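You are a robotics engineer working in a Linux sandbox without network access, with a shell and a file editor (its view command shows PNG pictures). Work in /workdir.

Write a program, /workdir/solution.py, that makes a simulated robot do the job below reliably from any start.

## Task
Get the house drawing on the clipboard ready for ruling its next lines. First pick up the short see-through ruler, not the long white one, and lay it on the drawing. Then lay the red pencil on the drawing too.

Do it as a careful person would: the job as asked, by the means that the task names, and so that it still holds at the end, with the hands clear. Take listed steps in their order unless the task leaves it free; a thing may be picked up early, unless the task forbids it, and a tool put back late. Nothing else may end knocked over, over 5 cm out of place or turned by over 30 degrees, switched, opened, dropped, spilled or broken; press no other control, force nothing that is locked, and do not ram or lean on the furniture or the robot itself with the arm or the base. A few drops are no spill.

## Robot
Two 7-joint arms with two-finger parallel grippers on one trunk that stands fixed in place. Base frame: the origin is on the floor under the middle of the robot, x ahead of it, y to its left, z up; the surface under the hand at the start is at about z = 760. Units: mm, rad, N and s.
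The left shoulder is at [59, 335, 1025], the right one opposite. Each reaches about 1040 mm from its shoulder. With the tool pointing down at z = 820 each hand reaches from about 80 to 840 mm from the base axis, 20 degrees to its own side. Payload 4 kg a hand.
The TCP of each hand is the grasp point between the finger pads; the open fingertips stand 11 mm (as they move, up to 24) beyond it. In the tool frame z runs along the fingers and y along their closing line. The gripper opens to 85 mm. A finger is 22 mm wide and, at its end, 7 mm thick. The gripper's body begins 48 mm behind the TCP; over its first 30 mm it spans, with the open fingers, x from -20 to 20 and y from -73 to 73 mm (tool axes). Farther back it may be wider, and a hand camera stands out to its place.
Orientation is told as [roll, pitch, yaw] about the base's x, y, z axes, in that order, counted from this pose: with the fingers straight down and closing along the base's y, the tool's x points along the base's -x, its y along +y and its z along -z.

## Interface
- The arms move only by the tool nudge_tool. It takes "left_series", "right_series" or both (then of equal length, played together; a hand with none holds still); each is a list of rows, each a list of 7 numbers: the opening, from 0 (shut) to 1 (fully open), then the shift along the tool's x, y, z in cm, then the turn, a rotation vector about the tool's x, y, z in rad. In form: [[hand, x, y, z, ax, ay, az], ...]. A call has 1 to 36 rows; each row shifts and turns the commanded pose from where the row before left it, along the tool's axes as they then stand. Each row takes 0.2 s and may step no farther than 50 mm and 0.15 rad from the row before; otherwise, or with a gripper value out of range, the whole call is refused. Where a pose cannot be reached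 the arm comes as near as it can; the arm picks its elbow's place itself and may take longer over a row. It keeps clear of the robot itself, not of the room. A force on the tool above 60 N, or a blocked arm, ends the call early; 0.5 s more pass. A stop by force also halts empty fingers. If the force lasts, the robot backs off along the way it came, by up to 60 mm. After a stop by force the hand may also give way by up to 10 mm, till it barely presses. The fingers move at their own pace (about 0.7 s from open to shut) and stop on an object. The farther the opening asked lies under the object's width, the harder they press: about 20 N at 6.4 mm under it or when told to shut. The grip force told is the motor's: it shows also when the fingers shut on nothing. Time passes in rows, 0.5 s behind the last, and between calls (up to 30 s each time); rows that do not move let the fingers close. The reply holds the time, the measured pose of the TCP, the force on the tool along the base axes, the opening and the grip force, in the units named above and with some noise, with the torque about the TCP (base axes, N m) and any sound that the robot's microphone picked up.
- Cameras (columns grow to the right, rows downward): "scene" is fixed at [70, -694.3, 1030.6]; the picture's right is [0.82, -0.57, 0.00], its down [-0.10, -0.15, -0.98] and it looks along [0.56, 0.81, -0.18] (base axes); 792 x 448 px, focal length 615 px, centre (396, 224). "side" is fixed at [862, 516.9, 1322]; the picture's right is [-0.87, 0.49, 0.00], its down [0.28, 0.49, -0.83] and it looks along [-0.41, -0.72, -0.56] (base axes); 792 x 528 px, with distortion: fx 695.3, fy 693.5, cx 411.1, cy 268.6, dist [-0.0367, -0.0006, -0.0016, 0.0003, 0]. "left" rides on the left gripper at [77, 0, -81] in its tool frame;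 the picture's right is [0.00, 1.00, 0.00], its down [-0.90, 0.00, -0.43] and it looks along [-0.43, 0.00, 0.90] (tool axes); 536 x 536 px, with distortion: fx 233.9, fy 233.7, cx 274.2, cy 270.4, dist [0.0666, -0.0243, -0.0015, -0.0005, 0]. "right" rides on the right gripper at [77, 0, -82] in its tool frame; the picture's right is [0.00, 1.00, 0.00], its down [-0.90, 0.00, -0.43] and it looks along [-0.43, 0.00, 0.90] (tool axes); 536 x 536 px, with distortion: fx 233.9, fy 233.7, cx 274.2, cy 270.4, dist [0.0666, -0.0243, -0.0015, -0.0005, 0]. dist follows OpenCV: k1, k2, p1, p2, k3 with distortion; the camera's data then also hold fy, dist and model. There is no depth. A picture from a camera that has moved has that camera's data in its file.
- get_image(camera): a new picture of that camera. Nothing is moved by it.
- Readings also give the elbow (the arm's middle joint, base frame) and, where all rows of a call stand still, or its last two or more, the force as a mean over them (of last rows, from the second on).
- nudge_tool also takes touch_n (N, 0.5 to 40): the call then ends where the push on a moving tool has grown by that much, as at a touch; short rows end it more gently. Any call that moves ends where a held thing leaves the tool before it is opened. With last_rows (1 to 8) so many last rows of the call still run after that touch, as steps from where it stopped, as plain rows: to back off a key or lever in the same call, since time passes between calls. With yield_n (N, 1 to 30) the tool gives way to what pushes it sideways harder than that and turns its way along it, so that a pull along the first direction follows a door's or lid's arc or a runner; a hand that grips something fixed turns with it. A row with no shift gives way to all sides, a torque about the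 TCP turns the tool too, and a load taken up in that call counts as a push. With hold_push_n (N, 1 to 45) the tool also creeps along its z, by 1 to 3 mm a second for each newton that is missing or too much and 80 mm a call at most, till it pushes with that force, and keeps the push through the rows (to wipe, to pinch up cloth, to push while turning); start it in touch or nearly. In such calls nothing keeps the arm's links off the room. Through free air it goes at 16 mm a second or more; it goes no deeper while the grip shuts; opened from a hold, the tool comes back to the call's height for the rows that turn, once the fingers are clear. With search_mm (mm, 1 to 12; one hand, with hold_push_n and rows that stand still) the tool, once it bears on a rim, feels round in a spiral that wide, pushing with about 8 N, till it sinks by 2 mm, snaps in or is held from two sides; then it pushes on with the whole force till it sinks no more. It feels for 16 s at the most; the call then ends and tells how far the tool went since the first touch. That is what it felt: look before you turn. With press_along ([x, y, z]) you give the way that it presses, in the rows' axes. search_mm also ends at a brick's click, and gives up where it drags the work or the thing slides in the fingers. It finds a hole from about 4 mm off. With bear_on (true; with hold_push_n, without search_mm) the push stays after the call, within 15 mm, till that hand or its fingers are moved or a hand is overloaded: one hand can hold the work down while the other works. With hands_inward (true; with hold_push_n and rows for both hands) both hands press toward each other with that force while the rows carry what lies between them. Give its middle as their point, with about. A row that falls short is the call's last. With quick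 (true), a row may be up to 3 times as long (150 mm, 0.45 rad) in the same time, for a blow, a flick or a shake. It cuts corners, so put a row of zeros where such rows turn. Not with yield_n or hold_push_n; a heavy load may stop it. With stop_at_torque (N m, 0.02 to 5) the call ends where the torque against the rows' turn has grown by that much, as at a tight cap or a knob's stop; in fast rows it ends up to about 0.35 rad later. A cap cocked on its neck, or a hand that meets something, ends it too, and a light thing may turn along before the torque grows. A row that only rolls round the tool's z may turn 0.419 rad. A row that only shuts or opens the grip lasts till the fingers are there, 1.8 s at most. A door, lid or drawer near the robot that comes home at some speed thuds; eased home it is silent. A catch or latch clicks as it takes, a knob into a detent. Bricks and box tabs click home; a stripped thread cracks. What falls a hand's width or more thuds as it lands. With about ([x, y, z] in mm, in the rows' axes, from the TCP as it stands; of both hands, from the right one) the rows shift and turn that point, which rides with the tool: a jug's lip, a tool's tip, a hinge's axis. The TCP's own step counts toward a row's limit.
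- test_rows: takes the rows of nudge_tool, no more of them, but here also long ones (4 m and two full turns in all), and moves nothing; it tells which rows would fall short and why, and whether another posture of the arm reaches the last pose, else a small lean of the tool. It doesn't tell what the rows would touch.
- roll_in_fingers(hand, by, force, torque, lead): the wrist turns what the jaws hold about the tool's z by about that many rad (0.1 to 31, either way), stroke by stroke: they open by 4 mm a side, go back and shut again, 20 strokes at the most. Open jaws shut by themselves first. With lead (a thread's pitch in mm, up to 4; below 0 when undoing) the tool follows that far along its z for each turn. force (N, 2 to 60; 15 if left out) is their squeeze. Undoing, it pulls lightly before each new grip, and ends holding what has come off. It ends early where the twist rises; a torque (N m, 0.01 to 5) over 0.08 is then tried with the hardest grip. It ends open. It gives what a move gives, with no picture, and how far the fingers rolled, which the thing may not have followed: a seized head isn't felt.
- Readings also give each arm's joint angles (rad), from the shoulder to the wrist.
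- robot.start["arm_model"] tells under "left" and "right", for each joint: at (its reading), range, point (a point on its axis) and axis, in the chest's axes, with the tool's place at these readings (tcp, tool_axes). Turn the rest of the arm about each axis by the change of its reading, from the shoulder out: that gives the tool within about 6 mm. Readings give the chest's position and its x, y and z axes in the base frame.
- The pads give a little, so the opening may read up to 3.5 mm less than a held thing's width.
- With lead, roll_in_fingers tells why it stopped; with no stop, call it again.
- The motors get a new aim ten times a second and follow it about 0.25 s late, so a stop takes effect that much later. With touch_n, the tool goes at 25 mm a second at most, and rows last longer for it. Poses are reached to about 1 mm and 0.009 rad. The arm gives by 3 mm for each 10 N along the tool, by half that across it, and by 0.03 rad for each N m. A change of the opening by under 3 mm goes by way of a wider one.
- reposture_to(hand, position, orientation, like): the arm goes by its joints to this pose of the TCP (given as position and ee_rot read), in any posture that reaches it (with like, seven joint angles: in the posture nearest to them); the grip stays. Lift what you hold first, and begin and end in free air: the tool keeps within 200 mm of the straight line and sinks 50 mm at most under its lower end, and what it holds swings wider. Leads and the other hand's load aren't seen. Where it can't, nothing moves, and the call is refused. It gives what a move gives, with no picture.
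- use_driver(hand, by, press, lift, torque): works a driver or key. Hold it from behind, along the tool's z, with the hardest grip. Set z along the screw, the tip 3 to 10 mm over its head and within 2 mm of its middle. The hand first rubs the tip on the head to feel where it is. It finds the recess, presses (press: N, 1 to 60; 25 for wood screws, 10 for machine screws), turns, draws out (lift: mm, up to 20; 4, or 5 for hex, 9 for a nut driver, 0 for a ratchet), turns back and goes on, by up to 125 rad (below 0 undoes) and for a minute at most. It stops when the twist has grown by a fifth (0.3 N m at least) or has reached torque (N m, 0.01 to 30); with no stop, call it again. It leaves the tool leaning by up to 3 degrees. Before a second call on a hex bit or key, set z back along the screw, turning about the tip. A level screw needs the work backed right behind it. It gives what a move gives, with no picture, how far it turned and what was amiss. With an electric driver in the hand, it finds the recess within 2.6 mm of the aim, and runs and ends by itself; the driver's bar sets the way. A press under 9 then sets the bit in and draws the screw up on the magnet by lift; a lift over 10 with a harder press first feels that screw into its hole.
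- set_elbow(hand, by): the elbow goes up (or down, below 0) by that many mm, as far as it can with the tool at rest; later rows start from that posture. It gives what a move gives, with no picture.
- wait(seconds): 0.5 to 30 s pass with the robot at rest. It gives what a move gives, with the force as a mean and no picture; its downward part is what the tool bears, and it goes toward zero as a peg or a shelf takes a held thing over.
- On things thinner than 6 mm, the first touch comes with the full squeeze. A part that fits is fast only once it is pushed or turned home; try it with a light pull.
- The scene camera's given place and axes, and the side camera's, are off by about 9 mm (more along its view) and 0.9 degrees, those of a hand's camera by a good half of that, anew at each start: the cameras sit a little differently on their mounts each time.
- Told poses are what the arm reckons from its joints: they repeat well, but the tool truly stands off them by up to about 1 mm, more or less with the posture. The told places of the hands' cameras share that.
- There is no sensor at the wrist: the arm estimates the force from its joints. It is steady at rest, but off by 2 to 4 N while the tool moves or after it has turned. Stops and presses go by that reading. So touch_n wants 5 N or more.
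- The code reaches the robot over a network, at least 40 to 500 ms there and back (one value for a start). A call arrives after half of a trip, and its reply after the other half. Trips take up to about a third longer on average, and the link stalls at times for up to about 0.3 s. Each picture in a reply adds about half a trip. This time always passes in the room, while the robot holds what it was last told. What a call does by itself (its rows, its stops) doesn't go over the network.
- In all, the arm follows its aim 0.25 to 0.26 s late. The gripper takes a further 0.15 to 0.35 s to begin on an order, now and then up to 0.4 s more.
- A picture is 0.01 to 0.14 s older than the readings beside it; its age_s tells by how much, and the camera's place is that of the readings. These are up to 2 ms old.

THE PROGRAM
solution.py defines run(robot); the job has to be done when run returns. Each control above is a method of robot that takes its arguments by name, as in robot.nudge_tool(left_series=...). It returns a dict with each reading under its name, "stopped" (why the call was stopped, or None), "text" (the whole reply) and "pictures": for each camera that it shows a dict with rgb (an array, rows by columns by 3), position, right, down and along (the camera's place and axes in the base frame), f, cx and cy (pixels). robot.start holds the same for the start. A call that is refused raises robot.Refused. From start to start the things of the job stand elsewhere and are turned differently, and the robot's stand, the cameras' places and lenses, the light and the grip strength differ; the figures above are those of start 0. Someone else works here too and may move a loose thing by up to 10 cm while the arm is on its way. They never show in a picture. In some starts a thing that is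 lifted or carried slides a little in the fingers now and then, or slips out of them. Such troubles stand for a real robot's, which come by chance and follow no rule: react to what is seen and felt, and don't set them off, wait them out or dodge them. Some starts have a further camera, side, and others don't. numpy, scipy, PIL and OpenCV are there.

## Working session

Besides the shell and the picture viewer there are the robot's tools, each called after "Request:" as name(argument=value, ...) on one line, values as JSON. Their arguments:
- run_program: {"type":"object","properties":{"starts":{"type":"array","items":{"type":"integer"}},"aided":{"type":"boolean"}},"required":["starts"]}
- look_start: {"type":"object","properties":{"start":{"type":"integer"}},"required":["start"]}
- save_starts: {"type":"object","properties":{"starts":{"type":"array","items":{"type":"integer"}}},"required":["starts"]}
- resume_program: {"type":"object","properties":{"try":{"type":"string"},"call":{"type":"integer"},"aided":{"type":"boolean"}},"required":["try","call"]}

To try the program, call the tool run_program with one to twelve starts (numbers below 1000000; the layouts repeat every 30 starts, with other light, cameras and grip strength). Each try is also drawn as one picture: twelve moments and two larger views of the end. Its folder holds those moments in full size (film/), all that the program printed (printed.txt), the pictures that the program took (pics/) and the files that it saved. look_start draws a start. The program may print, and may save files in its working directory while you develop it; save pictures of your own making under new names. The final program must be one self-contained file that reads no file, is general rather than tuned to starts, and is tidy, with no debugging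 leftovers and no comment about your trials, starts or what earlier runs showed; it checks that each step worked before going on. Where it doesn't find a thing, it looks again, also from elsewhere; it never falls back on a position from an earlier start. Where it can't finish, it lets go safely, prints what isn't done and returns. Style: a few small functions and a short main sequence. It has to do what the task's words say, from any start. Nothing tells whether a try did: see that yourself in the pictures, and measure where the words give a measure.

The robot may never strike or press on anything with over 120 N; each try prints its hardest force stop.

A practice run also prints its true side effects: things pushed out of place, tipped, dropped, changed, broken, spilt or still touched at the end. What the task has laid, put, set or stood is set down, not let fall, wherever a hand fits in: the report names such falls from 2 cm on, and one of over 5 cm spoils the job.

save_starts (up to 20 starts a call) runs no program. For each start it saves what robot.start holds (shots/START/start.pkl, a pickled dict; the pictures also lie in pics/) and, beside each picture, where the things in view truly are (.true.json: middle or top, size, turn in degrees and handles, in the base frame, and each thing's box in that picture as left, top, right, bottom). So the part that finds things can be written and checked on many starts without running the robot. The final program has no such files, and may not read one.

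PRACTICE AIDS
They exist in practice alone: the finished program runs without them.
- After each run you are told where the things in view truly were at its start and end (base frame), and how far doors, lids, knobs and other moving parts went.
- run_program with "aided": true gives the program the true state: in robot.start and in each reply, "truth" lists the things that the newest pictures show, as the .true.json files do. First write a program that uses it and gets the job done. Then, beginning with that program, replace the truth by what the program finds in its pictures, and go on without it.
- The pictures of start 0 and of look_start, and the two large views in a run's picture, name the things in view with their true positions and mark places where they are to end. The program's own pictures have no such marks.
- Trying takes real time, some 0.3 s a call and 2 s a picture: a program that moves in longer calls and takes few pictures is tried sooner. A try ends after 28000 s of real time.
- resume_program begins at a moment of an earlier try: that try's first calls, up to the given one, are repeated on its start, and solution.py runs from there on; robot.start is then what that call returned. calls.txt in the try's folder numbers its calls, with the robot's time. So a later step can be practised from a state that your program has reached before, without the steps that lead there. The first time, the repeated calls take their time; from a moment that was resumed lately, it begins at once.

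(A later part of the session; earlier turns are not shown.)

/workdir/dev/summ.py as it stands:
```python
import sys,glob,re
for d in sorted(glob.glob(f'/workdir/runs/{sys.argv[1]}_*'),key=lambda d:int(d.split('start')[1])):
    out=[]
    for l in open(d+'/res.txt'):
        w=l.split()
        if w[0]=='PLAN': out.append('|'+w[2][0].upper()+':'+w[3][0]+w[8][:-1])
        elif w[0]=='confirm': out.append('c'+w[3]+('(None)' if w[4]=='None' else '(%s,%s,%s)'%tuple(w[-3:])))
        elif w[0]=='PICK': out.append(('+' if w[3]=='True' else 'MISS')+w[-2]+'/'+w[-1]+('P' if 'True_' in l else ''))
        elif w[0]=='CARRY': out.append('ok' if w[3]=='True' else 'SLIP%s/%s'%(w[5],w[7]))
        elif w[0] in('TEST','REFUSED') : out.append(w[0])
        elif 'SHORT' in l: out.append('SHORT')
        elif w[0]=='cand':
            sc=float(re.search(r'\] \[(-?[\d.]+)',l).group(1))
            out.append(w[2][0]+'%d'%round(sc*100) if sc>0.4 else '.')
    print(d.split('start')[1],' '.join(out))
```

Request:
run_program(starts=[101,102,106,107,10,13,15,18,20,23,25,28], aided=true)

```text
start 101: the program ran to its end; ended at 146 s after 63 calls; force stops 0; side effects: none; picture: runs/027_start101/film.png
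truly, at the start (base frame, mm): short ruler middle [448.0, 89.0, 761.0], turned 172.0 degrees; house drawing middle [810.0, 50.0, 764.0], its own corners [[705.0, 198.0, 763.0], [705.0, -97.0, 776.0], [915.0, -99.0, 765.0], [915.0, 198.0, 763.0]], 100% lying open; two B pencil middle [535.0, -6.0, 764.0], turned -161.0 degrees; pencil drawer middle [597.0, 457.0, 659.0], slid to 0.0 (shut 0.0, open 320.0); pencil pot middle [857.0, 357.0, 810.0], turned -90.0 degrees; wire clip middle [815.0, 188.0, 766.0], turned to 0.4 degrees (shut -1.0, open 75.0); eraser middle [720.0, -390.0, 766.0], turned -20.0 degrees; lamp head middle [750.0, 664.0, 1061.0], turned to 0.0 degrees (shut -25.0, open 20.0); scrap paper sheet middle [835.0, -206.0, 760.0], its own corners [[687.0, -99.0, 760.0], [685.0, -309.0, 760.0], [982.0, -312.0, 760.0], [984.0, -102.0, 760.0]], 100% lying open; lamp switch middle [718.0, 657.0, 793.0], turned to 10.0 degrees (shut -10.0, open 10.0); instrument drawer middle [597.0, 50.0, 659.0], slid to 0.0 (shut 0.0, open 320.0); clipboard middle [814.0, 73.0, 764.0], turned -90.0 degrees; hard pencil middle [750.0, -450.0, 764.0], turned -8.0 degrees
truly, at the end (base frame, mm): short ruler middle [810.0, 71.0, 764.0], turned 180.0 degrees; house drawing middle [810.0, 50.0, 764.0], its own corners [[705.0, 198.0, 763.0], [705.0, -97.0, 775.0], [915.0, -99.0, 765.0], [915.0, 198.0, 763.0]], 100% lying open; two B pencil middle [807.0, 20.0, 767.0], turned -180.0 degrees; eraser middle [720.0, -390.0, 766.0], turned -20.0 degrees; pencil drawer middle [597.0, 457.0, 659.0], slid to 0.0 (shut 0.0, open 320.0); hard pencil middle [750.0, -450.0, 764.0], turned -8.0 degrees; soft pencil middle [745.0, -485.0, 764.0], turned 3.0 degrees
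truly, parts that move: pencil drawer slides from 0 (shut) to 320 (open) mm: 0 at the start, 0 to 0 on the way, 0 at the end; wire clip turns from -1 (shut) to 75 (open) degrees: 0.4 at the start, 0.4 to 0.4 on the way, 0.4 at the end; lamp head turns from -25 (shut) to 20 (open) degrees: 0 at the start, 0 to 0 on the way, 0 at the end; lamp switch turns from -10 (shut) to 10 (open) degrees: 10 at the start, 10 to 10 on the way, 10 at the end; instrument drawer slides from 0 (shut) to 320 (open) mm: 0 at the start, 0 to 0 on the way, 0 at the end; ink pad lid turns from 0 (shut) to 172 (open) degrees: 172 at the start, 172 to 172 on the way, 172 at the end
The short ruler and the red pencil lie on the drawing.

start 102: the program ran to its end; ended at 134 s after 61 calls; force stops 0; side effects: none; picture: runs/027_start102/film.png
truly, at the start (base frame, mm): short ruler middle [410.0, 145.0, 761.0], turned 38.0 degrees; house drawing middle [760.0, 50.0, 764.0], its own corners [[655.0, 198.0, 763.0], [655.0, -97.0, 776.0], [865.0, -99.0, 765.0], [865.0, 198.0, 763.0]], 100% lying open; two B pencil middle [467.0, -245.0, 764.0], turned 122.0 degrees; eraser middle [670.0, -390.0, 766.0], turned -20.0 degrees; hard pencil middle [700.0, -450.0, 764.0], turned -8.0 degrees; soft pencil middle [695.0, -485.0, 764.0], turned 3.0 degrees; eraser drawer middle [547.0, -357.0, 659.0], slid to 0.0 (shut 0.0, open 320.0); scrap paper sheet middle [785.0, -206.0, 760.0], its own corners [[637.0, -99.0, 760.0], [635.0, -309.0, 760.0], [932.0, -312.0, 760.0], [934.0, -102.0, 760.0]], 100% lying open; wire clip middle [765.0, 188.0, 766.0], turned to 0.4 degrees (shut -1.0, open 75.0); clipboard middle [764.0, 73.0, 764.0], turned -90.0 degrees; instrument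 drawer middle [547.0, 50.0, 659.0], slid to 0.0 (shut 0.0, open 320.0); colour pencil middle [890.0, -385.0, 764.0], turned 1.0 degrees; colour pencil middle [900.0, -350.0, 764.0], turned -2.0 degrees; pencil pot middle [807.0, 357.0, 810.0], turned -90.0 degrees; shavings drawer middle [766.0, -615.0, 781.0], slid to 0.0 (shut 0.0, open 50.0)
truly, at the end (base frame, mm): short ruler middle [761.0, 71.0, 764.0], turned 1.0 degrees; house drawing middle [760.0, 50.0, 764.0], its own corners [[655.0, 198.0, 763.0], [655.0, -97.0, 775.0], [865.0, -99.0, 765.0], [865.0, 198.0, 763.0]], 100% lying open; two B pencil middle [759.0, 21.0, 767.0], turned 180.0 degrees; eraser middle [670.0, -390.0, 766.0], turned -20.0 degrees; eraser drawer middle [547.0, -357.0, 659.0], slid to 0.0 (shut 0.0, open 320.0); hard pencil middle [700.0, -450.0, 764.0], turned -8.0 degrees; pencil drawer middle [547.0, 457.0, 659.0], slid to 0.0 (shut 0.0, open 320.0); soft pencil middle [695.0, -485.0, 764.0], turned 3.0 degrees; wire clip middle [765.0, 188.0, 766.0], turned to 0.4 degrees (shut -1.0, open 75.0); pencil pot middle [807.0, 357.0, 810.0], turned -90.0 degrees
truly, parts that move: eraser drawer slides from 0 (shut) to 320 (open) mm: 0 at the start, 0 to 0 on the way, 0 at the end; wire clip turns from -1 (shut) to 75 (open) degrees: 0.4 at the start, 0.4 to 0.4 on the way, 0.4 at the end; instrument drawer slides from 0 (shut) to 320 (open) mm: 0 at the start, 0 to 0 on the way, 0 at the end; shavings drawer slides from 0 (shut) to 50 (open) mm: 0 at the start, 0 to 0 on the way, 0 at the end; pencil drawer slides from 0 (shut) to 320 (open) mm: 0 at the start, 0 to 0 on the way, 0 at the end; ink pad lid turns from 0 (shut) to 172 (open) degrees: 172 at the start, 172 to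 172 on the way, 172 at the end
The short ruler and the red pencil lie on the drawing.

start 106: the program ran to its end; ended at 135 s after 61 calls; force stops 0; side effects: none; picture: runs/027_start106/film.png
truly, at the start (base frame, mm): short ruler middle [622.0, -79.0, 761.0], turned -90.0 degrees; house drawing middle [760.0, -50.0, 764.0], its own corners [[655.0, 98.0, 763.0], [655.0, -197.0, 775.0], [865.0, -199.0, 765.0], [865.0, 98.0, 763.0]], 100% lying open; two B pencil middle [535.0, -79.0, 764.0], turned -19.0 degrees; eraser middle [670.0, -490.0, 766.0], turned -20.0 degrees; hard pencil middle [700.0, -550.0, 764.0], turned -8.0 degrees; scrap paper sheet middle [785.0, -306.0, 760.0], its own corners [[637.0, -199.0, 760.0], [635.0, -409.0, 760.0], [932.0, -412.0, 760.0], [934.0, -202.0, 760.0]], 100% lying open; soft pencil middle [695.0, -585.0, 764.0], turned 3.0 degrees; wire clip middle [765.0, 88.0, 766.0], turned to 0.4 degrees (shut -1.0, open 75.0)
truly, at the end (base frame, mm): short ruler middle [761.0, -28.0, 764.0], turned -178.0 degrees; house drawing middle [760.0, -50.0, 764.0], its own corners [[655.0, 98.0, 763.0], [655.0, -197.0, 775.0], [865.0, -199.0, 765.0], [865.0, 98.0, 763.0]], 100% lying open; two B pencil middle [762.0, -78.0, 767.0], turned 1.0 degrees; eraser middle [670.0, -490.0, 766.0], turned -20.0 degrees; lamp switch middle [668.0, 557.0, 793.0], turned to 10.0 degrees (shut -10.0, open 10.0); hard pencil middle [700.0, -550.0, 764.0], turned -8.0 degrees; scrap paper sheet middle [785.0, -306.0, 760.0], its own corners [[637.0, -199.0, 760.0], [635.0, -409.0, 760.0], [932.0, -412.0, 760.0], [934.0, -202.0, 760.0]], 100% lying open; drawing lamp middle [700.0, 585.0, 922.0], turned -90.0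 degrees; pencil pot middle [807.0, 257.0, 810.0], turned -90.0 degrees; soft pencil middle [695.0, -585.0, 764.0], turned 3.0 degrees
truly, parts that move: wire clip turns from -1 (shut) to 75 (open) degrees: 0.4 at the start, 0.4 to 0.4 on the way, 0.4 at the end; lamp switch turns from -10 (shut) to 10 (open) degrees: 10 at the start, 10 to 10 on the way, 10 at the end
The short ruler and the red pencil lie on the drawing.

start 107: the program ran to its end; ended at 158 s after 61 calls; force stops 0; side effects: none; picture: runs/027_start107/film.png
truly, at the start (base frame, mm): short ruler middle [389.0, 40.0, 761.0], turned 50.0 degrees; house drawing middle [760.0, 50.0, 764.0], its own corners [[655.0, 198.0, 763.0], [655.0, -97.0, 776.0], [865.0, -99.0, 765.0], [865.0, 198.0, 763.0]], 100% lying open; two B pencil middle [400.0, -226.0, 764.0], turned 6.0 degrees; eraser middle [670.0, -390.0, 766.0], turned -20.0 degrees; hard pencil middle [700.0, -450.0, 764.0], turned -8.0 degrees; soft pencil middle [695.0, -485.0, 764.0], turned 3.0 degrees; wire clip middle [765.0, 188.0, 766.0], turned to 0.4 degrees (shut -1.0, open 75.0); clipboard middle [764.0, 73.0, 764.0], turned -90.0 degrees; instrument drawer middle [547.0, 50.0, 659.0], slid to 0.0 (shut 0.0, open 320.0); scrap paper sheet middle [785.0, -206.0, 760.0], its own corners [[637.0, -99.0, 760.0], [635.0, -309.0, 760.0], [932.0, -312.0, 760.0], [934.0, -102.0, 760.0]], 100% lying open; pencil pot middle [807.0, 357.0, 810.0], turned -90.0 degrees; colour pencil middle [890.0, -385.0, 764.0], turned 1.0 degrees; pencil drawer middle [547.0, 457.0, 659.0], slid to 0.0 (shut 0.0, open 320.0); colour pencil middle [900.0, -350.0, 764.0], turned -2.0 degrees; shavings drawer middle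 [766.0, -615.0, 781.0], slid to 0.0 (shut 0.0, open 50.0)
truly, at the end (base frame, mm): short ruler middle [760.0, 71.0, 764.0], turned 180.0 degrees; house drawing middle [760.0, 50.0, 764.0], its own corners [[655.0, 198.0, 763.0], [655.0, -97.0, 776.0], [865.0, -99.0, 765.0], [865.0, 198.0, 763.0]], 100% lying open; two B pencil middle [740.0, 16.0, 767.0], turned 15.0 degrees; eraser middle [670.0, -390.0, 766.0], turned -20.0 degrees; hard pencil middle [700.0, -450.0, 764.0], turned -8.0 degrees; pencil drawer middle [547.0, 457.0, 659.0], slid to 0.0 (shut 0.0, open 320.0); soft pencil middle [695.0, -485.0, 764.0], turned 3.0 degrees; wire clip middle [765.0, 188.0, 766.0], turned to 0.4 degrees (shut -1.0, open 75.0); pencil pot middle [807.0, 357.0, 810.0], turned -90.0 degrees
truly, parts that move: wire clip turns from -1 (shut) to 75 (open) degrees: 0.4 at the start, 0.4 to 0.4 on the way, 0.4 at the end; instrument drawer slides from 0 (shut) to 320 (open) mm: 0 at the start, 0 to 0 on the way, 0 at the end; pencil drawer slides from 0 (shut) to 320 (open) mm: 0 at the start, 0 to 0 on the way, 0 at the end; shavings drawer slides from 0 (shut) to 50 (open) mm: 0 at the start, 0 to 0 on the way, 0 at the end; ink pad lid turns from 0 (shut) to 172 (open) degrees: 172 at the start, 172 to 172 on the way, 172 at the end
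The short ruler and the red pencil lie on the drawing.

start 10: the program ran to its end; ended at 224 s after 98 calls; force stops 0; side effects: none; picture: runs/027_start10/film.png
truly, at the start (base frame, mm): short ruler middle [507.0, 81.0, 761.0], turned 155.0 degrees; house drawing middle [760.0, 50.0, 764.0], its own corners [[655.0, 198.0, 763.0], [655.0, -97.0, 776.0], [865.0, -98.0, 765.0], [865.0, 198.0, 763.0]], 100% lying open; two B pencil middle [445.0, -318.0, 764.0], turned 129.0 degrees; eraser middle [670.0, -390.0, 766.0], turned -20.0 degrees; hard pencil middle [700.0, -450.0, 764.0], turned -8.0 degrees; soft pencil middle [695.0, -485.0, 764.0], turned 3.0 degrees; scrap paper sheet middle [785.0, -206.0, 760.0], its own corners [[637.0, -99.0, 760.0], [635.0, -309.0, 760.0], [932.0, -312.0, 760.0], [934.0, -102.0, 760.0]], 100% lying open; wire clip middle [765.0, 188.0, 766.0], turned to 0.4 degrees (shut -1.0, open 75.0); clipboard middle [764.0, 73.0, 764.0], turned -90.0 degrees; colour pencil middle [890.0, -385.0, 764.0], turned 1.0 degrees; colour pencil middle [900.0, -350.0, 764.0], turned -2.0 degrees; pencil pot middle [807.0, 357.0, 810.0], turned -90.0 degrees; shavings drawer middle [766.0, -615.0, 781.0], slid to 0.0 (shut 0.0, open 50.0)
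truly, at the end (base frame, mm): short ruler middle [760.0, 72.0, 764.0], turned -180.0 degrees; house drawing middle [760.0, 50.0, 764.0], its own corners [[655.0, 199.0, 763.0], [655.0, -97.0, 775.0], [865.0, -98.0, 765.0], [865.0, 199.0, 763.0]], 100% lying open; two B pencil middle [758.0, 25.0, 767.0], turned 180.0 degrees; eraser middle [670.0, -390.0, 766.0], turned -20.0 degrees; hard pencil middle [700.0, -450.0, 764.0], turned -8.0 degrees; soft pencil middle [695.0, -485.0, 764.0], turned 3.0 degrees; wire clip middle [765.0, 188.0, 766.0], turned to 0.4 degrees (shut -1.0, open 75.0); pencil pot middle [807.0, 357.0, 810.0], turned -90.0 degrees; lamp head middle [700.0, 664.0, 1061.0], turned to 0.0 degrees (shut -25.0, open 20.0)
truly, parts that move: wire clip turns from -1 (shut) to 75 (open) degrees: 0.4 at the start, 0.4 to 0.4 on the way, 0.4 at the end; shavings drawer slides from 0 (shut) to 50 (open) mm: 0 at the start, 0 to 0 on the way, 0 at the end; lamp head turns from -25 (shut) to 20 (open) degrees: 0 at the start, 0 to 0 on the way, 0 at the end
The fingers missed the short ruler.
The fingers missed the red pencil.
The short ruler and the red pencil lie on the drawing.

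start 13: the program ran to its end; ended at 155 s after 82 calls; force stops 0; side effects: none; picture: runs/027_start13/film.png
truly, at the start (base frame, mm): short ruler middle [570.0, 313.0, 761.0], turned -153.0 degrees; house drawing middle [760.0, 50.0, 764.0], its own corners [[655.0, 198.0, 763.0], [655.0, -97.0, 776.0], [865.0, -99.0, 765.0], [865.0, 198.0, 763.0]], 100% lying open; two B pencil middle [542.0, -3.0, 764.0], turned 40.0 degrees; scrap paper sheet middle [785.0, -206.0, 760.0], its own corners [[637.0, -99.0, 760.0], [635.0, -309.0, 760.0], [932.0, -312.0, 760.0], [934.0, -102.0, 760.0]], 100% lying open; clipboard middle [764.0, 73.0, 764.0], turned -90.0 degrees; eraser middle [670.0, -390.0, 766.0], turned -20.0 degrees; pencil pot middle [807.0, 357.0, 810.0], turned -90.0 degrees; wire clip middle [765.0, 188.0, 766.0], turned to 0.4 degrees (shut -1.0, open 75.0); lamp switch middle [668.0, 657.0, 793.0], turned to 10.0 degrees (shut -10.0, open 10.0)
truly, at the end (base frame, mm): short ruler middle [762.0, 71.0, 764.0], turned 180.0 degrees; house drawing middle [760.0, 50.0, 764.0], its own corners [[655.0, 198.0, 763.0], [655.0, -97.0, 775.0], [865.0, -99.0, 765.0], [865.0, 198.0, 763.0]], 100% lying open; two B pencil middle [766.0, 22.0, 767.0], turned 0.0 degrees; eraser middle [670.0, -390.0, 766.0], turned -20.0 degrees; hard pencil middle [700.0, -450.0, 764.0], turned -8.0 degrees; soft pencil middle [695.0, -485.0, 764.0], turned 3.0 degrees; wire clip middle [765.0, 188.0, 766.0], turned to 0.4 degrees (shut -1.0, open 75.0); pencil pot middle [807.0, 357.0, 810.0], turned -90.0 degrees
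truly, parts that move: wire clip turns from -1 (shut) to 75 (open) degrees: 0.4 at the start, 0.4 to 0.4 on the way, 0.4 at the end; lamp switch turns from -10 (shut) to 10 (open) degrees: 10 at the start, 10 to 10 on the way, 10 at the end
The fingers missed the short ruler.
The short ruler and the red pencil lie on the drawing.

start 15: the program ran to its end; ended at 145 s after 61 calls; force stops 0; side effects: none; picture: runs/027_start15/film.png
truly, at the start (base frame, mm): short ruler middle [403.0, 84.0, 761.0], turned -75.0 degrees; house drawing middle [760.0, -50.0, 764.0], its own corners [[655.0, 98.0, 763.0], [655.0, -197.0, 776.0], [865.0, -198.0, 765.0], [865.0, 98.0, 763.0]], 100% lying open; two B pencil middle [546.0, -382.0, 764.0], turned -170.0 degrees; eraser middle [670.0, -490.0, 766.0], turned -20.0 degrees; wire clip middle [765.0, 88.0, 766.0], turned to 0.4 degrees (shut -1.0, open 75.0); clipboard middle [764.0, -27.0, 764.0], turned -90.0 degrees; pencil pot middle [807.0, 257.0, 810.0], turned -90.0 degrees; hard pencil middle [700.0, -550.0, 764.0], turned -8.0 degrees; instrument drawer middle [547.0, -50.0, 659.0], slid to 0.0 (shut 0.0, open 320.0); eraser drawer middle [547.0, -457.0, 659.0], slid to 0.0 (shut 0.0, open 320.0); scrap paper sheet middle [785.0, -306.0, 760.0], its own corners [[637.0, -199.0, 760.0], [635.0, -409.0, 760.0], [932.0, -412.0, 760.0], [934.0, -202.0, 760.0]], 100% lying open; soft pencil middle [695.0, -585.0, 764.0], turned 3.0 degrees; pencil drawer middle [547.0, 357.0, 659.0], slid to 0.0 (shut 0.0, open 320.0)
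truly, at the end (base frame, mm): short ruler middle [761.0, -27.0, 764.0], turned -179.0 degrees; house drawing middle [760.0, -50.0, 764.0], its own corners [[655.0, 99.0, 763.0], [655.0, -197.0, 775.0], [865.0, -198.0, 765.0], [865.0, 99.0, 763.0]], 100% lying open; two B pencil middle [758.0, -79.0, 767.0], turned 180.0 degrees; pencil drawer middle [547.0, 357.0, 659.0], slid to 0.0 (shut 0.0, open 320.0); lamp head middle [700.0, 564.0, 1061.0], turned to 0.0 degrees (shut -25.0, open 20.0); eraser middle [670.0, -490.0, 766.0], turned -20.0 degrees; eraser drawer middle [547.0, -457.0, 659.0], slid to 0.0 (shut 0.0, open 320.0); lamp switch middle [668.0, 557.0, 793.0], turned to 10.0 degrees (shut -10.0, open 10.0); hard pencil middle [700.0, -550.0, 764.0], turned -8.0 degrees; drawing lamp middle [700.0, 585.0, 922.0], turned -90.0 degrees; scrap paper sheet middle [785.0, -306.0, 760.0], its own corners [[637.0, -199.0, 760.0], [635.0, -409.0, 760.0], [932.0, -412.0, 760.0], [934.0, -202.0, 760.0]], 100% lying open; pencil pot middle [807.0, 257.0, 810.0], turned -90.0 degrees
truly, parts that move: wire clip turns from -1 (shut) to 75 (open) degrees: 0.4 at the start, 0.4 to 0.4 on the way, 0.4 at the end; instrument drawer slides from 0 (shut) to 320 (open) mm: 0 at the start, 0 to 0 on the way, 0 at the end; eraser drawer slides from 0 (shut) to 320 (open) mm: 0 at the start, 0 to 0 on the way, 0 at the end; pencil drawer slides from 0 (shut) to 320 (open) mm: 0 at the start, 0 to 0 on the way, 0 at the end; lamp head turns from -25 (shut) to 20 (open) degrees: 0 at the start, 0 to 0 on the way, 0 at the end; lamp switch turns from -10 (shut) to 10 (open) degrees: 10 at the start, 10 to 10 on the way, 10 at the end; ink pad lid turns from 0 (shut) to 172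 (open) degrees: 172 at the start, 172 to 172 on the way, 172 at the end
The short ruler and the red pencil lie on the drawing.

start 18: the program ran to its end; ended at 128 s after 61 calls; force stops 0; side effects: none; picture: runs/027_start18/film.png
truly, at the start (base frame, mm): short ruler middle [430.0, 111.0, 761.0], turned -174.0 degrees; house drawing middle [710.0, 0.0, 764.0], its own corners [[605.0, 148.0, 763.0], [605.0, -147.0, 776.0], [815.0, -149.0, 765.0], [815.0, 148.0, 763.0]], 100% lying open; two B pencil middle [348.0, 10.0, 764.0], turned 0.0 degrees; scrap paper sheet middle [735.0, -256.0, 760.0], its own corners [[587.0, -149.0, 760.0], [585.0, -359.0, 760.0], [882.0, -362.0, 760.0], [884.0, -152.0, 760.0]], 100% lying open; pencil pot middle [757.0, 307.0, 810.0], turned -90.0 degrees; wire clip middle [715.0, 138.0, 766.0], turned to 0.4 degrees (shut -1.0, open 75.0); eraser middle [620.0, -440.0, 766.0], turned -20.0 degrees; clipboard middle [714.0, 23.0, 764.0], turned -90.0 degrees; instrument drawer middle [497.0, 0.0, 659.0], slid to 0.0 (shut 0.0, open 320.0); eraser drawer middle [497.0, -407.0, 659.0], slid to 0.0 (shut 0.0, open 320.0); hard pencil middle [650.0, -500.0, 764.0], turned -8.0 degrees; lamp switch middle [618.0, 607.0, 793.0], turned to 10.0 degrees (shut -10.0, open 10.0)
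truly, at the end (base frame, mm): short ruler middle [710.0, 20.0, 764.0], turned 180.0 degrees; house drawing middle [710.0, 0.0, 764.0], its own corners [[605.0, 148.0, 763.0], [605.0, -147.0, 775.0], [815.0, -149.0, 765.0], [815.0, 148.0, 763.0]], 100% lying open; two B pencil middle [714.0, -30.0, 767.0], turned 0.0 degrees; eraser middle [620.0, -440.0, 766.0], turned -20.0 degrees; eraser drawer middle [497.0, -407.0, 659.0], slid to 0.0 (shut 0.0, open 320.0); hard pencil middle [650.0, -500.0, 764.0], turned -8.0 degrees; soft pencil middle [645.0, -535.0, 764.0], turned 3.0 degrees; pencil pot middle [757.0, 307.0, 810.0], turned -90.0 degrees; scrap paper sheet middle [735.0, -256.0, 760.0], its own corners [[587.0, -149.0, 760.0], [585.0, -359.0, 760.0], [882.0, -362.0, 760.0], [884.0, -152.0, 760.0]], 100% lying open; lamp switch middle [618.0, 607.0, 793.0], turned to 10.0 degrees (shut -10.0, open 10.0); wire clip middle [715.0, 138.0, 766.0], turned to 0.4 degrees (shut -1.0, open 75.0); drawing lamp middle [650.0, 635.0, 922.0], turned -90.0 degrees
truly, parts that move: wire clip turns from -1 (shut) to 75 (open) degrees: 0.4 at the start, 0.4 to 0.4 on the way, 0.4 at the end; instrument drawer slides from 0 (shut) to 320 (open) mm: 0 at the start, 0 to 0 on the way, 0 at the end; eraser drawer slides from 0 (shut) to 320 (open) mm: 0 at the start, 0 to 0 on the way, 0 at the end; lamp switch turns from -10 (shut) to 10 (open) degrees: 10 at the start, 10 to 10 on the way, 10 at the end; ink pad lid turns from 0 (shut) to 172 (open) degrees: 172 at the start, 172 to 172 on the way, 172 at the end
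The short ruler and the red pencil lie on the drawing.

start 20: the program ran to its end; ended at 137 s after 67 calls; force stops 0; side effects: none; picture: runs/027_start20/film.png
truly, at the start (base frame, mm): short ruler middle [531.0, 165.0, 761.0], turned 5.0 degrees; house drawing middle [760.0, -50.0, 764.0], its own corners [[655.0, 98.0, 763.0], [655.0, -197.0, 776.0], [865.0, -198.0, 765.0], [865.0, 98.0, 763.0]], 100% lying open; two B pencil middle [509.0, -12.0, 764.0], turned 110.0 degrees; lamp head middle [700.0, 564.0, 1061.0], turned to 0.0 degrees (shut -25.0, open 20.0); pencil pot middle [807.0, 257.0, 810.0], turned -90.0 degrees; wire clip middle [765.0, 88.0, 766.0], turned to 0.4 degrees (shut -1.0, open 75.0); lamp switch middle [668.0, 557.0, 793.0], turned to 10.0 degrees (shut -10.0, open 10.0)
truly, at the end (base frame, mm): short ruler middle [761.0, -32.0, 764.0], turned -14.0 degrees; house drawing middle [760.0, -50.0, 764.0], its own corners [[655.0, 99.0, 763.0], [655.0, -197.0, 775.0], [865.0, -198.0, 765.0], [865.0, 99.0, 763.0]], 100% lying open; two B pencil middle [756.0, -77.0, 767.0], turned 165.0 degrees; lamp head middle [700.0, 564.0, 1061.0], turned to 0.0 degrees (shut -25.0, open 20.0); eraser middle [670.0, -490.0, 766.0], turned -20.0 degrees; lamp switch middle [668.0, 557.0, 793.0], turned to 10.0 degrees (shut -10.0, open 10.0); hard pencil middle [700.0, -550.0, 764.0], turned -8.0 degrees; drawing lamp middle [700.0, 585.0, 922.0], turned -90.0 degrees; scrap paper sheet middle [785.0, -306.0, 760.0], its own corners [[637.0, -199.0, 760.0], [635.0, -409.0, 760.0], [932.0, -412.0, 760.0], [934.0, -202.0, 760.0]], 100% lying open; pencil pot middle [807.0, 257.0, 810.0], turned -90.0 degrees
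truly, parts that move: lamp head turns from -25 (shut) to 20 (open) degrees: 0 at the start, 0 to 0 on the way, 0 at the end; wire clip turns from -1 (shut) to 75 (open) degrees: 0.4 at the start, 0.4 to 0.4 on the way, 0.4 at the end; lamp switch turns from -10 (shut) to 10 (open) degrees: 10 at the start, 10 to 10 on the way, 10 at the end
The short ruler and the red pencil lie on the drawing.

start 23: the program ran to its end; ended at 85 s after 65 calls; force stops 0; side effects: none; picture: runs/027_start23/film.png
truly, at the start (base frame, mm): short ruler middle [543.0, 286.0, 761.0], turned -92.0 degrees; house drawing middle [810.0, 0.0, 764.0], its own corners [[705.0, 148.0, 763.0], [705.0, -147.0, 776.0], [915.0, -148.0, 765.0], [915.0, 148.0, 763.0]], 100% lying open; two B pencil middle [431.0, -10.0, 764.0], turned -61.0 degrees; lamp head middle [750.0, 614.0, 1061.0], turned to 0.0 degrees (shut -25.0, open 20.0)
truly, at the end (base frame, mm): short ruler middle [884.0, 16.0, 764.0], turned 178.0 degrees; house drawing middle [810.0, 0.0, 764.0], its own corners [[705.0, 149.0, 763.0], [705.0, -147.0, 775.0], [915.0, -148.0, 765.0], [915.0, 149.0, 763.0]], 100% lying open; two B pencil middle [431.0, -10.0, 764.0], turned -61.0 degrees; eraser middle [720.0, -440.0, 766.0], turned -20.0 degrees; hard pencil middle [750.0, -500.0, 764.0], turned -8.0 degrees; lamp head middle [750.0, 614.0, 1061.0], turned to 0.0 degrees (shut -25.0, open 20.0)
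truly, parts that move: lamp head turns from -25 (shut) to 20 (open) degrees: 0 at the start, 0 to 0 on the way, 0 at the end; wire clip turns from -1 (shut) to 75 (open) degrees: 0.4 at the start, 0.4 to 0.4 on the way, 0.4 at the end; lamp switch turns from -10 (shut) to 10 (open) degrees: 10 at the start, 10 to 10 on the way, 10 at the end; ink pad lid turns from 0 (shut) to 172 (open) degrees: 172 at the start, 172 to 172 on the way, 172 at the end
Not done: laying the short ruler on the drawing, laying the red pencil on the drawing, the last check (no hand can bring the short ruler to the drawing).

start 25: the program ran to its end; ended at 137 s after 61 calls; force stops 0; side effects: none; picture: runs/027_start25/film.png
truly, at the start (base frame, mm): short ruler middle [449.0, 134.0, 761.0], turned -159.0 degrees; house drawing middle [760.0, 0.0, 764.0], its own corners [[655.0, 148.0, 763.0], [655.0, -147.0, 776.0], [865.0, -149.0, 765.0], [865.0, 148.0, 763.0]], 100% lying open; two B pencil middle [506.0, -291.0, 764.0], turned 12.0 degrees; wire clip middle [765.0, 138.0, 766.0], turned to 0.4 degrees (shut -1.0, open 75.0); pencil pot middle [807.0, 307.0, 810.0], turned -90.0 degrees; eraser middle [670.0, -440.0, 766.0], turned -20.0 degrees; clipboard middle [764.0, 23.0, 764.0], turned -90.0 degrees; hard pencil middle [700.0, -500.0, 764.0], turned -8.0 degrees; scrap paper sheet middle [785.0, -256.0, 760.0], its own corners [[637.0, -149.0, 760.0], [635.0, -359.0, 760.0], [932.0, -362.0, 760.0], [934.0, -152.0, 760.0]], 100% lying open; soft pencil middle [695.0, -535.0, 764.0], turned 3.0 degrees
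truly, at the end (base frame, mm): short ruler middle [759.0, 21.0, 764.0], turned 180.0 degrees; house drawing middle [760.0, 0.0, 764.0], its own corners [[655.0, 148.0, 763.0], [655.0, -147.0, 775.0], [865.0, -149.0, 765.0], [865.0, 148.0, 763.0]], 100% lying open; two B pencil middle [765.0, -28.0, 767.0], turned 1.0 degrees; eraser middle [670.0, -440.0, 766.0], turned -20.0 degrees; hard pencil middle [700.0, -500.0, 764.0], turned -8.0 degrees; lamp head middle [700.0, 614.0, 1061.0], turned to 0.0 degrees (shut -25.0, open 20.0); soft pencil middle [695.0, -535.0, 764.0], turned 3.0 degrees; lamp switch middle [668.0, 607.0, 793.0], turned to 10.0 degrees (shut -10.0, open 10.0); pencil pot middle [807.0, 307.0, 810.0], turned -90.0 degrees; scrap paper sheet middle [785.0, -256.0, 760.0], its own corners [[637.0, -149.0, 760.0], [635.0, -359.0, 760.0], [932.0, -362.0, 760.0], [934.0, -152.0, 760.0]], 100% lying open
truly, parts that move: wire clip turns from -1 (shut) to 75 (open) degrees: 0.4 at the start, 0.4 to 0.4 on the way, 0.4 at the end; lamp head turns from -25 (shut) to 20 (open) degrees: 0 at the start, 0 to 0 on the way, 0 at the end; lamp switch turns from -10 (shut) to 10 (open) degrees: 10 at the start, 10 to 10 on the way, 10 at the end
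The short ruler and the red pencil lie on the drawing.

start 28: the program ran to its end; ended at 184 s after 82 calls; force stops 0; side effects: none; picture: runs/027_start28/film.png
truly, at the start (base frame, mm): short ruler middle [357.0, 306.0, 761.0], turned 46.0 degrees; house drawing middle [710.0, 0.0, 764.0], its own corners [[605.0, 148.0, 763.0], [605.0, -147.0, 776.0], [815.0, -149.0, 765.0], [815.0, 148.0, 763.0]], 100% lying open; two B pencil middle [398.0, -4.0, 764.0], turned 121.0 degrees; pencil pot middle [757.0, 307.0, 810.0], turned -90.0 degrees; clipboard middle [714.0, 23.0, 764.0], turned -90.0 degrees; wire clip middle [715.0, 138.0, 766.0], turned to 0.4 degrees (shut -1.0, open 75.0); lamp head middle [650.0, 614.0, 1061.0], turned to 0.0 degrees (shut -25.0, open 20.0); scrap paper sheet middle [735.0, -256.0, 760.0], its own corners [[587.0, -149.0, 760.0], [585.0, -359.0, 760.0], [882.0, -362.0, 760.0], [884.0, -152.0, 760.0]], 100% lying open; lamp switch middle [618.0, 607.0, 793.0], turned to 10.0 degrees (shut -10.0, open 10.0); drawing lamp middle [650.0, 635.0, 922.0], turned -90.0 degrees; broad set square middle [923.0, 369.0, 761.0], turned -82.0 degrees; eraser middle [620.0, -440.0, 766.0], turned -20.0 degrees; long ruler middle [888.0, 10.0, 761.0], turned 88.0 degrees
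truly, at the end (base frame, mm): short ruler middle [709.0, 22.0, 764.0], turned 0.0 degrees; house drawing middle [710.0, 0.0, 764.0], its own corners [[605.0, 148.0, 763.0], [605.0, -147.0, 775.0], [815.0, -149.0, 765.0], [815.0, 148.0, 763.0]], 100% lying open; two B pencil middle [707.0, -29.0, 767.0], turned -180.0 degrees; eraser middle [620.0, -440.0, 766.0], turned -20.0 degrees; hard pencil middle [650.0, -500.0, 764.0], turned -8.0 degrees; lamp head middle [650.0, 614.0, 1061.0], turned to 0.0 degrees (shut -25.0, open 20.0); soft pencil middle [645.0, -535.0, 764.0], turned 3.0 degrees; pencil pot middle [757.0, 307.0, 810.0], turned -90.0 degrees; scrap paper sheet middle [735.0, -256.0, 760.0], its own corners [[587.0, -149.0, 760.0], [585.0, -359.0, 760.0], [882.0, -362.0, 760.0], [884.0, -152.0, 760.0]], 100% lying open; lamp switch middle [618.0, 607.0, 793.0], turned to 10.0 degrees (shut -10.0, open 10.0); wire clip middle [715.0, 138.0, 766.0], turned to 0.4 degrees (shut -1.0, open 75.0); drawing lamp middle [650.0, 635.0, 922.0], turned -90.0 degrees
truly, parts that move: wire clip turns from -1 (shut) to 75 (open) degrees: 0.4 at the start, 0.4 to 0.4 on the way, 0.4 at the end; lamp head turns from -25 (shut) to 20 (open) degrees: 0 at the start, 0 to 0 on the way, 0 at the end; lamp switch turns from -10 (shut) to 10 (open) degrees: 10 at the start, 10 to 10 on the way, 10 at the end
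The short ruler slipped out on the way.
The short ruler and the red pencil lie on the drawing.
```

```bash
cd /workdir/dev && python summ.py 027; grep -n "" ../runs/027_start23/res.txt | sed -n 12,75p | cut -c1-190
```

```text
10 d95 r87 |R:l0.48 c0.9(-1.1,0.3,-0.5) c0.68(-1.1,0.3,-0.5) MISS22.0/0.0 r92 |R:l0.38 c0.91(-1.1,-0.1,-0.5) c0.7(-1.6,-0.1,-0.5) +23.6/3.1 ok r99 d94 r97 . . . . p90 |P:r0.48 c0.95(-1.6,0.6,1.2) c0.03(None) MISS0.0/15.9 p93 TEST |P:r0.48 c0.95(-2.0,-0.0,0.8) c0.86(-3.0,-0.0,0.3) +8.0/20.1 ok p90 d95 r97 d95 p93
13 d95 . r89 |R:l0.48 c0.99(0.1,0.4,-0.2) c0.5(None) MISS21.6/0.1 r90 |R:l0.48 c0.96(-0.3,0.6,-0.5) c0.63(-0.8,0.6,-0.5) +24.0/2.1 ok r93 d97 r82 p45 p88 |P:r0.6 c0.94(-3.9,0.5,0.2) c0.52(7.6,-0.2,1.7) +8.0/27.9 ok p88 d94 r94 d94 p93
15 d91 . . r98 |R:r0.48 c0.98(1.8,-0.2,0.2) c0.72(0.8,-0.7,0.2) +24.0/1.8 ok r99 d97 r94 . . . . p84 |P:r0.48 c0.91(-1.5,-0.6,-0.0) c0.73(-4.5,-0.6,-0.7) +8.0/23.9 ok p84 d97 r89 d95 p87
18 d94 r52 r52 r96 |R:l0.48 c1.0(0.5,0.8,-0.5) c0.7(0.0,0.8,-0.5) +23.5/2.4 ok r97 d94 r88 . . p92 |P:r0.48 c0.96(-4.8,1.2,-1.0) c0.77(-4.3,1.2,0.7) +8.0/43.2 ok p89 d91 r84 d93 p94
20 d88 . r97 |R:l0.48 c0.99(-0.9,-0.4,0.3) c0.66(0.6,-0.9,0.0) +23.9/0.8 ok r96 d95 r96 p48 p79 |P:r0.48 c0.97(None) p97 |P:l0.6 c0.96(-2.7,-0.7,0.7) c0.84(-5.7,-0.2,0.7) +8.1/23.0 ok p94 d94 r92 d90 p95
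23 d95 . r94 |R:l0.6 c0.97(0.5,1.3,0.7) c0.65(None) +24.2/2.5 ok r79 TEST TEST TEST TEST TEST TEST TEST TEST TEST TEST TEST TEST TEST TEST TEST TEST TEST TEST TEST TEST TEST TEST TEST TEST TEST TEST TEST TEST TEST TEST TEST TEST
25 d95 r50 r62 |R:l0.48 c0.97(-0.8,0.9,-0.0) c0.68(-0.8,0.9,0.3) +24.0/2.0 ok r99 d96 r95 . . . . p88 |P:r0.38 c0.94(-4.3,2.3,0.0) c0.73(1.7,2.2,-0.5) +8.0/37.0 ok p90 d94 r97 d93 p93
28 d93 . r100 |R:l0.38 c0.92(-0.4,0.5,0.2) c0.72(0.1,0.5,0.2) +24.1/1.5 SLIP324/454 . r78 |R:l0.48 c0.99(-0.3,-1.2,-0.2) c0.71(-0.3,-0.7,-0.2) +24.1/2.3 ok r98 d96 r99 . . . . . p93 |P:l0.48 c0.97(-2.8,0.6,0.7) c0.87(-4.3,-0.4,0.7) +8.0/39.0 ok p91 d95 r98 d96 p91
101 d94 r49 r48 r97 |R:l0.48 c0.96(0.4,0.0,-0.0) c0.65(-0.1,0.0,0.5) +24.1/2.6 ok r65 d93 r94 p55 |P:l0.6 c0.91(None) p91 |P:l0.48 c0.94(-2.8,-0.5,0.3) c0.69(-6.3,-0.5,0.3) +8.1/34.0 ok p91 d96 r45 d93 p89
102 d94 . r43 r91 |R:l0.48 c0.99(0.2,-1.7,0.0) c0.71(0.7,-1.7,0.0) +24.0/1.7 ok r98 d94 r81 . . . . p89 |P:r0.6 c0.95(-1.4,-0.7,1.0) c0.79(-3.4,-0.7,0.3) +8.0/39.0 ok p86 d95 r98 d96 p91
106 d91 r88 |R:r0.48 c0.86(0.5,-0.3,-0.2) c0.67(-1.0,0.2,0.5) +23.9/1.7 ok r97 d94 r94 . . p93 |P:r0.48 c0.93(-3.1,1.3,0.3) c0.64(5.4,0.8,0.0) +8.0/22.9 ok p89 d92 r82 d94 p93
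107 d96 r44 . r98 |R:l0.48 c0.95(0.6,0.6,-0.5) c0.74(0.6,1.1,-0.5) +23.9/1.7 ok r98 d95 r94 . . . . . p93 |P:r0.28 c0.95(-4.6,0.3,-0.8) c0.86(-4.6,0.3,-0.8) +8.0/43.0 ok p93 d92 r92 d91 p92
12:  cand house drawing [ 619.   66. 1099.] [0.95, 0.66] (810,-4) 90 err -4.2 -0.2 0.0
13:  cand short ruler [ 619.   66. 1099.] [0.28, 0.26] (656,-204) 90 err 485.4 130.3 1.5
14:  cand short ruler [ 450.  315. 1110.] [0.94, 0.17] (543,285) 89 err 1.0 0.3 0.7
15:PLAN short ruler left [543.31, 285.02, 760.0, 1.55, 0.6] [810.17, 20.8, 763.5, 6.28, 0.6]
16:     13 l 14 t 39.4 [542.6, 265.0, 890.3] Fz 1.0 w 85.0 0.1 q7 -2.157  
17:     14 l 3 t 40.6 [542.5, 265.3, 804.4] Fz 2.8 w 85.0 0.0 q7 -2.274  
18:     15 pic ([543.0, 286.0, 761.0], -92.0, 0) ([431.0, -10.0, 764.0], -61.0, 0)
19:  confirm short ruler 0.97 (544,285) 89 err 0.5 1.3 0.7
20:     16 l 4 t 42.7 [544.9, 284.7, 780.7] Fz 2.9 w 32.8 0.1 q7 -2.267  
21:     17 l 2 t 44.5 [543.8, 285.3, 768.7] Fz 2.9 w 32.8 0.0 q7 -2.279  
22:     18 l 21 t 48.6 [543.9, 285.2, 759.5] Fz 1.2 w 32.8 0.3 q7 -2.288 stopped in row 17 (left hand): the force 
23:     19 l 1 t 49.5 [543.9, 285.2, 759.5] Fz 0.9 w 32.8 0.0 q7 -2.288  
24:     20 pic ([551.0, 358.0, 761.0], -92.0, 0) ([431.0, -10.0, 764.0], -61.0, 0)
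25:  confirm short ruler 0.65 None
26:     21 l 1 t 51.1 [544.2, 285.0, 760.1] Fz 1.9 w 24.2 2.3 q7 -2.288  
27:     22 l 1 t 52.0 [543.4, 285.0, 770.9] Fz -0.6 w 24.2 2.5 q7 -2.276  
28:PICK short ruler True {} 24.2 2.5
29:     23 l 3 t 53.3 [545.0, 285.3, 802.2] Fz -1.5 w 24.2 2.5 q7 -2.244  
30:     24 l 23 t 58.6 [609.9, 21.6, 800.5] Fz 0.1 w 24.2 2.6 q7 -1.7  
31:     25 l 17 t 62.8 [810.5, 19.5, 774.7] Fz 0.0 w 24.2 1.6 q7 -1.033  
32:CARRY short ruler True went 377 of 375 24.2 1.6
33:     26 l 12 t 65.9 [810.3, 18.8, 766.4] Fz 0.3 w 24.2 2.6 q7 -1.044  
34:     27 l 1 t 67.2 [810.2, 18.8, 766.3] Fz 0.4 w 32.4 0.0 q7 -1.044  
35:     28 l 6 t 69.1 [810.7, 18.8, 817.1] Fz -1.6 w 32.4 0.2 q7 -0.984  
36:     29 l 1 t 70.7 [810.8, 18.7, 816.9] Fz -1.0 w 85.0 0.2 q7 -0.984  
37:     30 l 3 t 72.2 [810.9, 18.7, 889.7] Fz 0.1 w 85.0 0.1 q7 -0.874  
38:     31 l 5 t 73.8 [703.0, 77.0, 889.0] Fz 0.4 w 85.0 0.1 q7 -0.314  
39:     32 pic ([884.0, 16.0, 764.0], 178.0, 0) ([431.0, -10.0, 764.0], -61.0, 0)
40:  cand short ruler [ 732.   56. 1019.] [0.79, 0.66] (882,15) 178 err 1.5 1.4 -0.3
41:  TEST ['left_series'] ['stopped', 'text', 'left hand would fall short', 'truth', 'pictures'] left hand would fall short: row 2, 3, 4, 5 (row 2: joint 4 at its end (1 is at the shoulder);
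42:  TEST ['left_series'] ['stopped', 'text', 'left hand would fall short', 'truth', 'pictures'] left hand would fall short: row 2, 3, 4, 5 (row 2: joint 4 at its end (1 is at the shoulder);
43:     35 l 12 t 79.3 [415.7, 319.6, 980.7] Fz -0.1 w 85.0 0.1 q7 0.192  
44:  TEST ['right_series'] ['stopped', 'text', 'right hand would fall short', 'truth', 'pictures'] right hand would fall short: row 5, 6, 7, 8, 9 (row 5: joint 4 at its end (1 is at the shou
45:  TEST ['right_series'] ['stopped', 'text', 'right hand would fall short', 'truth', 'pictures'] right hand would fall short: row 5, 6, 7, 8 (row 5: joint 4 at its end (1 is at the shoulde
46:  TEST ['left_series'] ['stopped', 'text', 'left hand would fall short', 'truth', 'pictures'] left hand would fall short: row 4, 5, 6, 7, 8 (row 4: joint 4 at its end (1 is at the shoulde
47:  TEST ['left_series'] ['stopped', 'text', 'left hand would fall short', 'truth', 'pictures'] left hand would fall short: row 4, 5, 6, 7, 8 (row 4: joint 4 at its end (1 is at the shoulde
48:  TEST ['right_series'] ['stopped', 'text', 'right hand would fall short', 'truth', 'pictures'] right hand would fall short: row 5, 6, 7, 8, 9 (row 5: joint 4 at its end (1 is at the shou
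49:  TEST ['right_series'] ['stopped', 'text', 'right hand would fall short', 'truth', 'pictures'] right hand would fall short: row 5, 6, 7, 8, 9 (row 5: joint 4 at its end (1 is at the shou
50:  TEST ['left_series'] ['stopped', 'text', 'left hand would fall short', 'truth', 'pictures'] left hand would fall short: row 4, 5, 6, 7, 8 (row 4: joint 4 at its end (1 is at the shoulde
51:  TEST ['left_series'] ['stopped', 'text', 'left hand would fall short', 'truth', 'pictures'] left hand would fall short: row 4, 5, 6, 7, 8, 10, 11 (row 4: joint 4 at its end (1 is at the
52:  TEST ['right_series'] ['stopped', 'text', 'right hand would fall short', 'truth', 'pictures'] right hand would fall short: row 5, 6, 7, 8, 9, 11, 12 (row 5: joint 4 at its end (1 is at 
53:  TEST ['right_series'] ['stopped', 'text', 'right hand would fall short', 'truth', 'pictures'] right hand would fall short: row 5, 6, 7, 8, 9, 10, 11 (row 5: joint 4 at its end (1 is at 
54:  TEST ['left_series'] ['stopped', 'text', 'left hand would fall short', 'truth', 'pictures'] left hand would fall short: row 4, 5, 6, 7, 8, 10, 11 (row 4: joint 4 at its end (1 is at the
55:  TEST ['left_series'] ['stopped', 'text', 'left hand would fall short', 'truth', 'pictures'] left hand would fall short: row 4, 5, 6, 7, 8, 9, 10, 11 (row 4: joint 4 at its end (1 is at 
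56:  TEST ['right_series'] ['stopped', 'text', 'right hand would fall short', 'truth', 'pictures'] right hand would fall short: row 4, 5, 6, 7, 8, 9, 11, 12 (row 4: joint 4 at its end (1 is 
57:  TEST ['right_series'] ['stopped', 'text', 'right hand would fall short', 'truth', 'pictures'] right hand would fall short: row 4, 5, 6, 7, 8, 9, 10, 11 (row 4: joint 4 at its end (1 is 
58:  TEST ['left_series'] ['stopped', 'text', 'left hand would fall short', 'truth', 'pictures'] left hand would fall short: row 4, 5, 6, 7, 8, 9, 10, 11, 12 (row 4: joint 4 at its end (1 is
59:  TEST ['left_series'] ['stopped', 'text', 'left hand would fall short', 'truth', 'pictures'] left hand would fall short: row 4, 5, 6, 7, 8, 9, 10, 11, 12 (row 4: joint 4 at its end (1 is
60:  TEST ['right_series'] ['stopped', 'text', 'right hand would fall short', 'truth', 'pictures'] right hand would fall short: row 4, 5, 6, 7, 8, 9, 10, 11, 12 (row 4: joint 4 at its end (1
61:  TEST ['right_series'] ['stopped', 'text', 'right hand would fall short', 'truth', 'pictures'] right hand would fall short: row 4, 5, 6, 7, 8, 9, 10, 11, 12 (row 4: joint 4 at its end (1
62:  TEST ['left_series'] ['stopped', 'text', 'left hand would fall short', 'truth', 'pictures'] left hand would fall short: row 4, 5, 6, 7, 8, 9, 10, 11, 12 (row 4: joint 4 at its end (1 is
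63:  TEST ['left_series'] ['stopped', 'text', 'left hand would fall short', 'truth', 'pictures'] left hand would fall short: row 4, 5, 6, 7, 8, 9, 10, 11, 12 (row 4: joint 4 at its end (1 is
64:  TEST ['right_series'] ['stopped', 'text', 'right hand would fall short', 'truth', 'pictures'] right hand would fall short: row 4, 5, 6, 7, 8, 9, 10, 11, 12 (row 4: joint 4 at its end (1
65:  TEST ['right_series'] ['stopped', 'text', 'right hand would fall short', 'truth', 'pictures'] right hand would fall short: row 4, 5, 6, 7, 8, 9, 10, 11, 12 (row 4: joint 4 at its end (1
66:  TEST ['left_series'] ['stopped', 'text', 'left hand would fall short', 'truth', 'pictures'] left hand would fall short: row 4, 5, 6, 7, 8, 9, 10, 11, 12 (row 4: joint 4 at its end (1 is
67:  TEST ['left_series'] ['stopped', 'text', 'left hand would fall short', 'truth', 'pictures'] left hand would fall short: row 4, 5, 6, 7, 8, 9, 10, 11, 12 (row 4: joint 4 at its end (1 is
68:  TEST ['right_series'] ['stopped', 'text', 'right hand would fall short', 'truth', 'pictures'] right hand would fall short: row 4, 5, 6, 7, 8, 9, 10, 11, 12 (row 4: joint 4 at its end (1
69:  TEST ['right_series'] ['stopped', 'text', 'right hand would fall short', 'truth', 'pictures'] right hand would fall short: row 4, 5, 6, 7, 8, 9, 10, 11, 12 (row 4: joint 4 at its end (1
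70:  TEST ['left_series'] ['stopped', 'text', 'left hand would fall short', 'truth', 'pictures'] left hand would fall short: row 4, 5, 6, 7, 8, 9, 10, 11, 12 (row 4: joint 4 at its end (1 is
71:  TEST ['left_series'] ['stopped', 'text', 'left hand would fall short', 'truth', 'pictures'] left hand would fall short: row 4, 5, 6, 7, 8, 9, 10, 11, 12 (row 4: joint 4 at its end (1 is
72:  TEST ['right_series'] ['stopped', 'text', 'right hand would fall short', 'truth', 'pictures'] right hand would fall short: row 4, 5, 6, 7, 8, 9, 10, 11, 12 (row 4: joint 4 at its end (1
73:  TEST ['right_series'] ['stopped', 'text', 'right hand would fall short', 'truth', 'pictures'] right hand would fall short: row 4, 5, 6, 7, 8, 9, 10, 11, 12 (row 4: joint 4 at its end (1
74:END {'name': 'house drawing', 'centre': [810.0, 0.0, 764.0], 'corners': [[915.0, -148.0, 765.0], [915.0, 149.0, 763.0], [705.0, 149.0, 763.0], [705.0, -147.0, 775.0]], 'top_z': 775.0, 'ow
```

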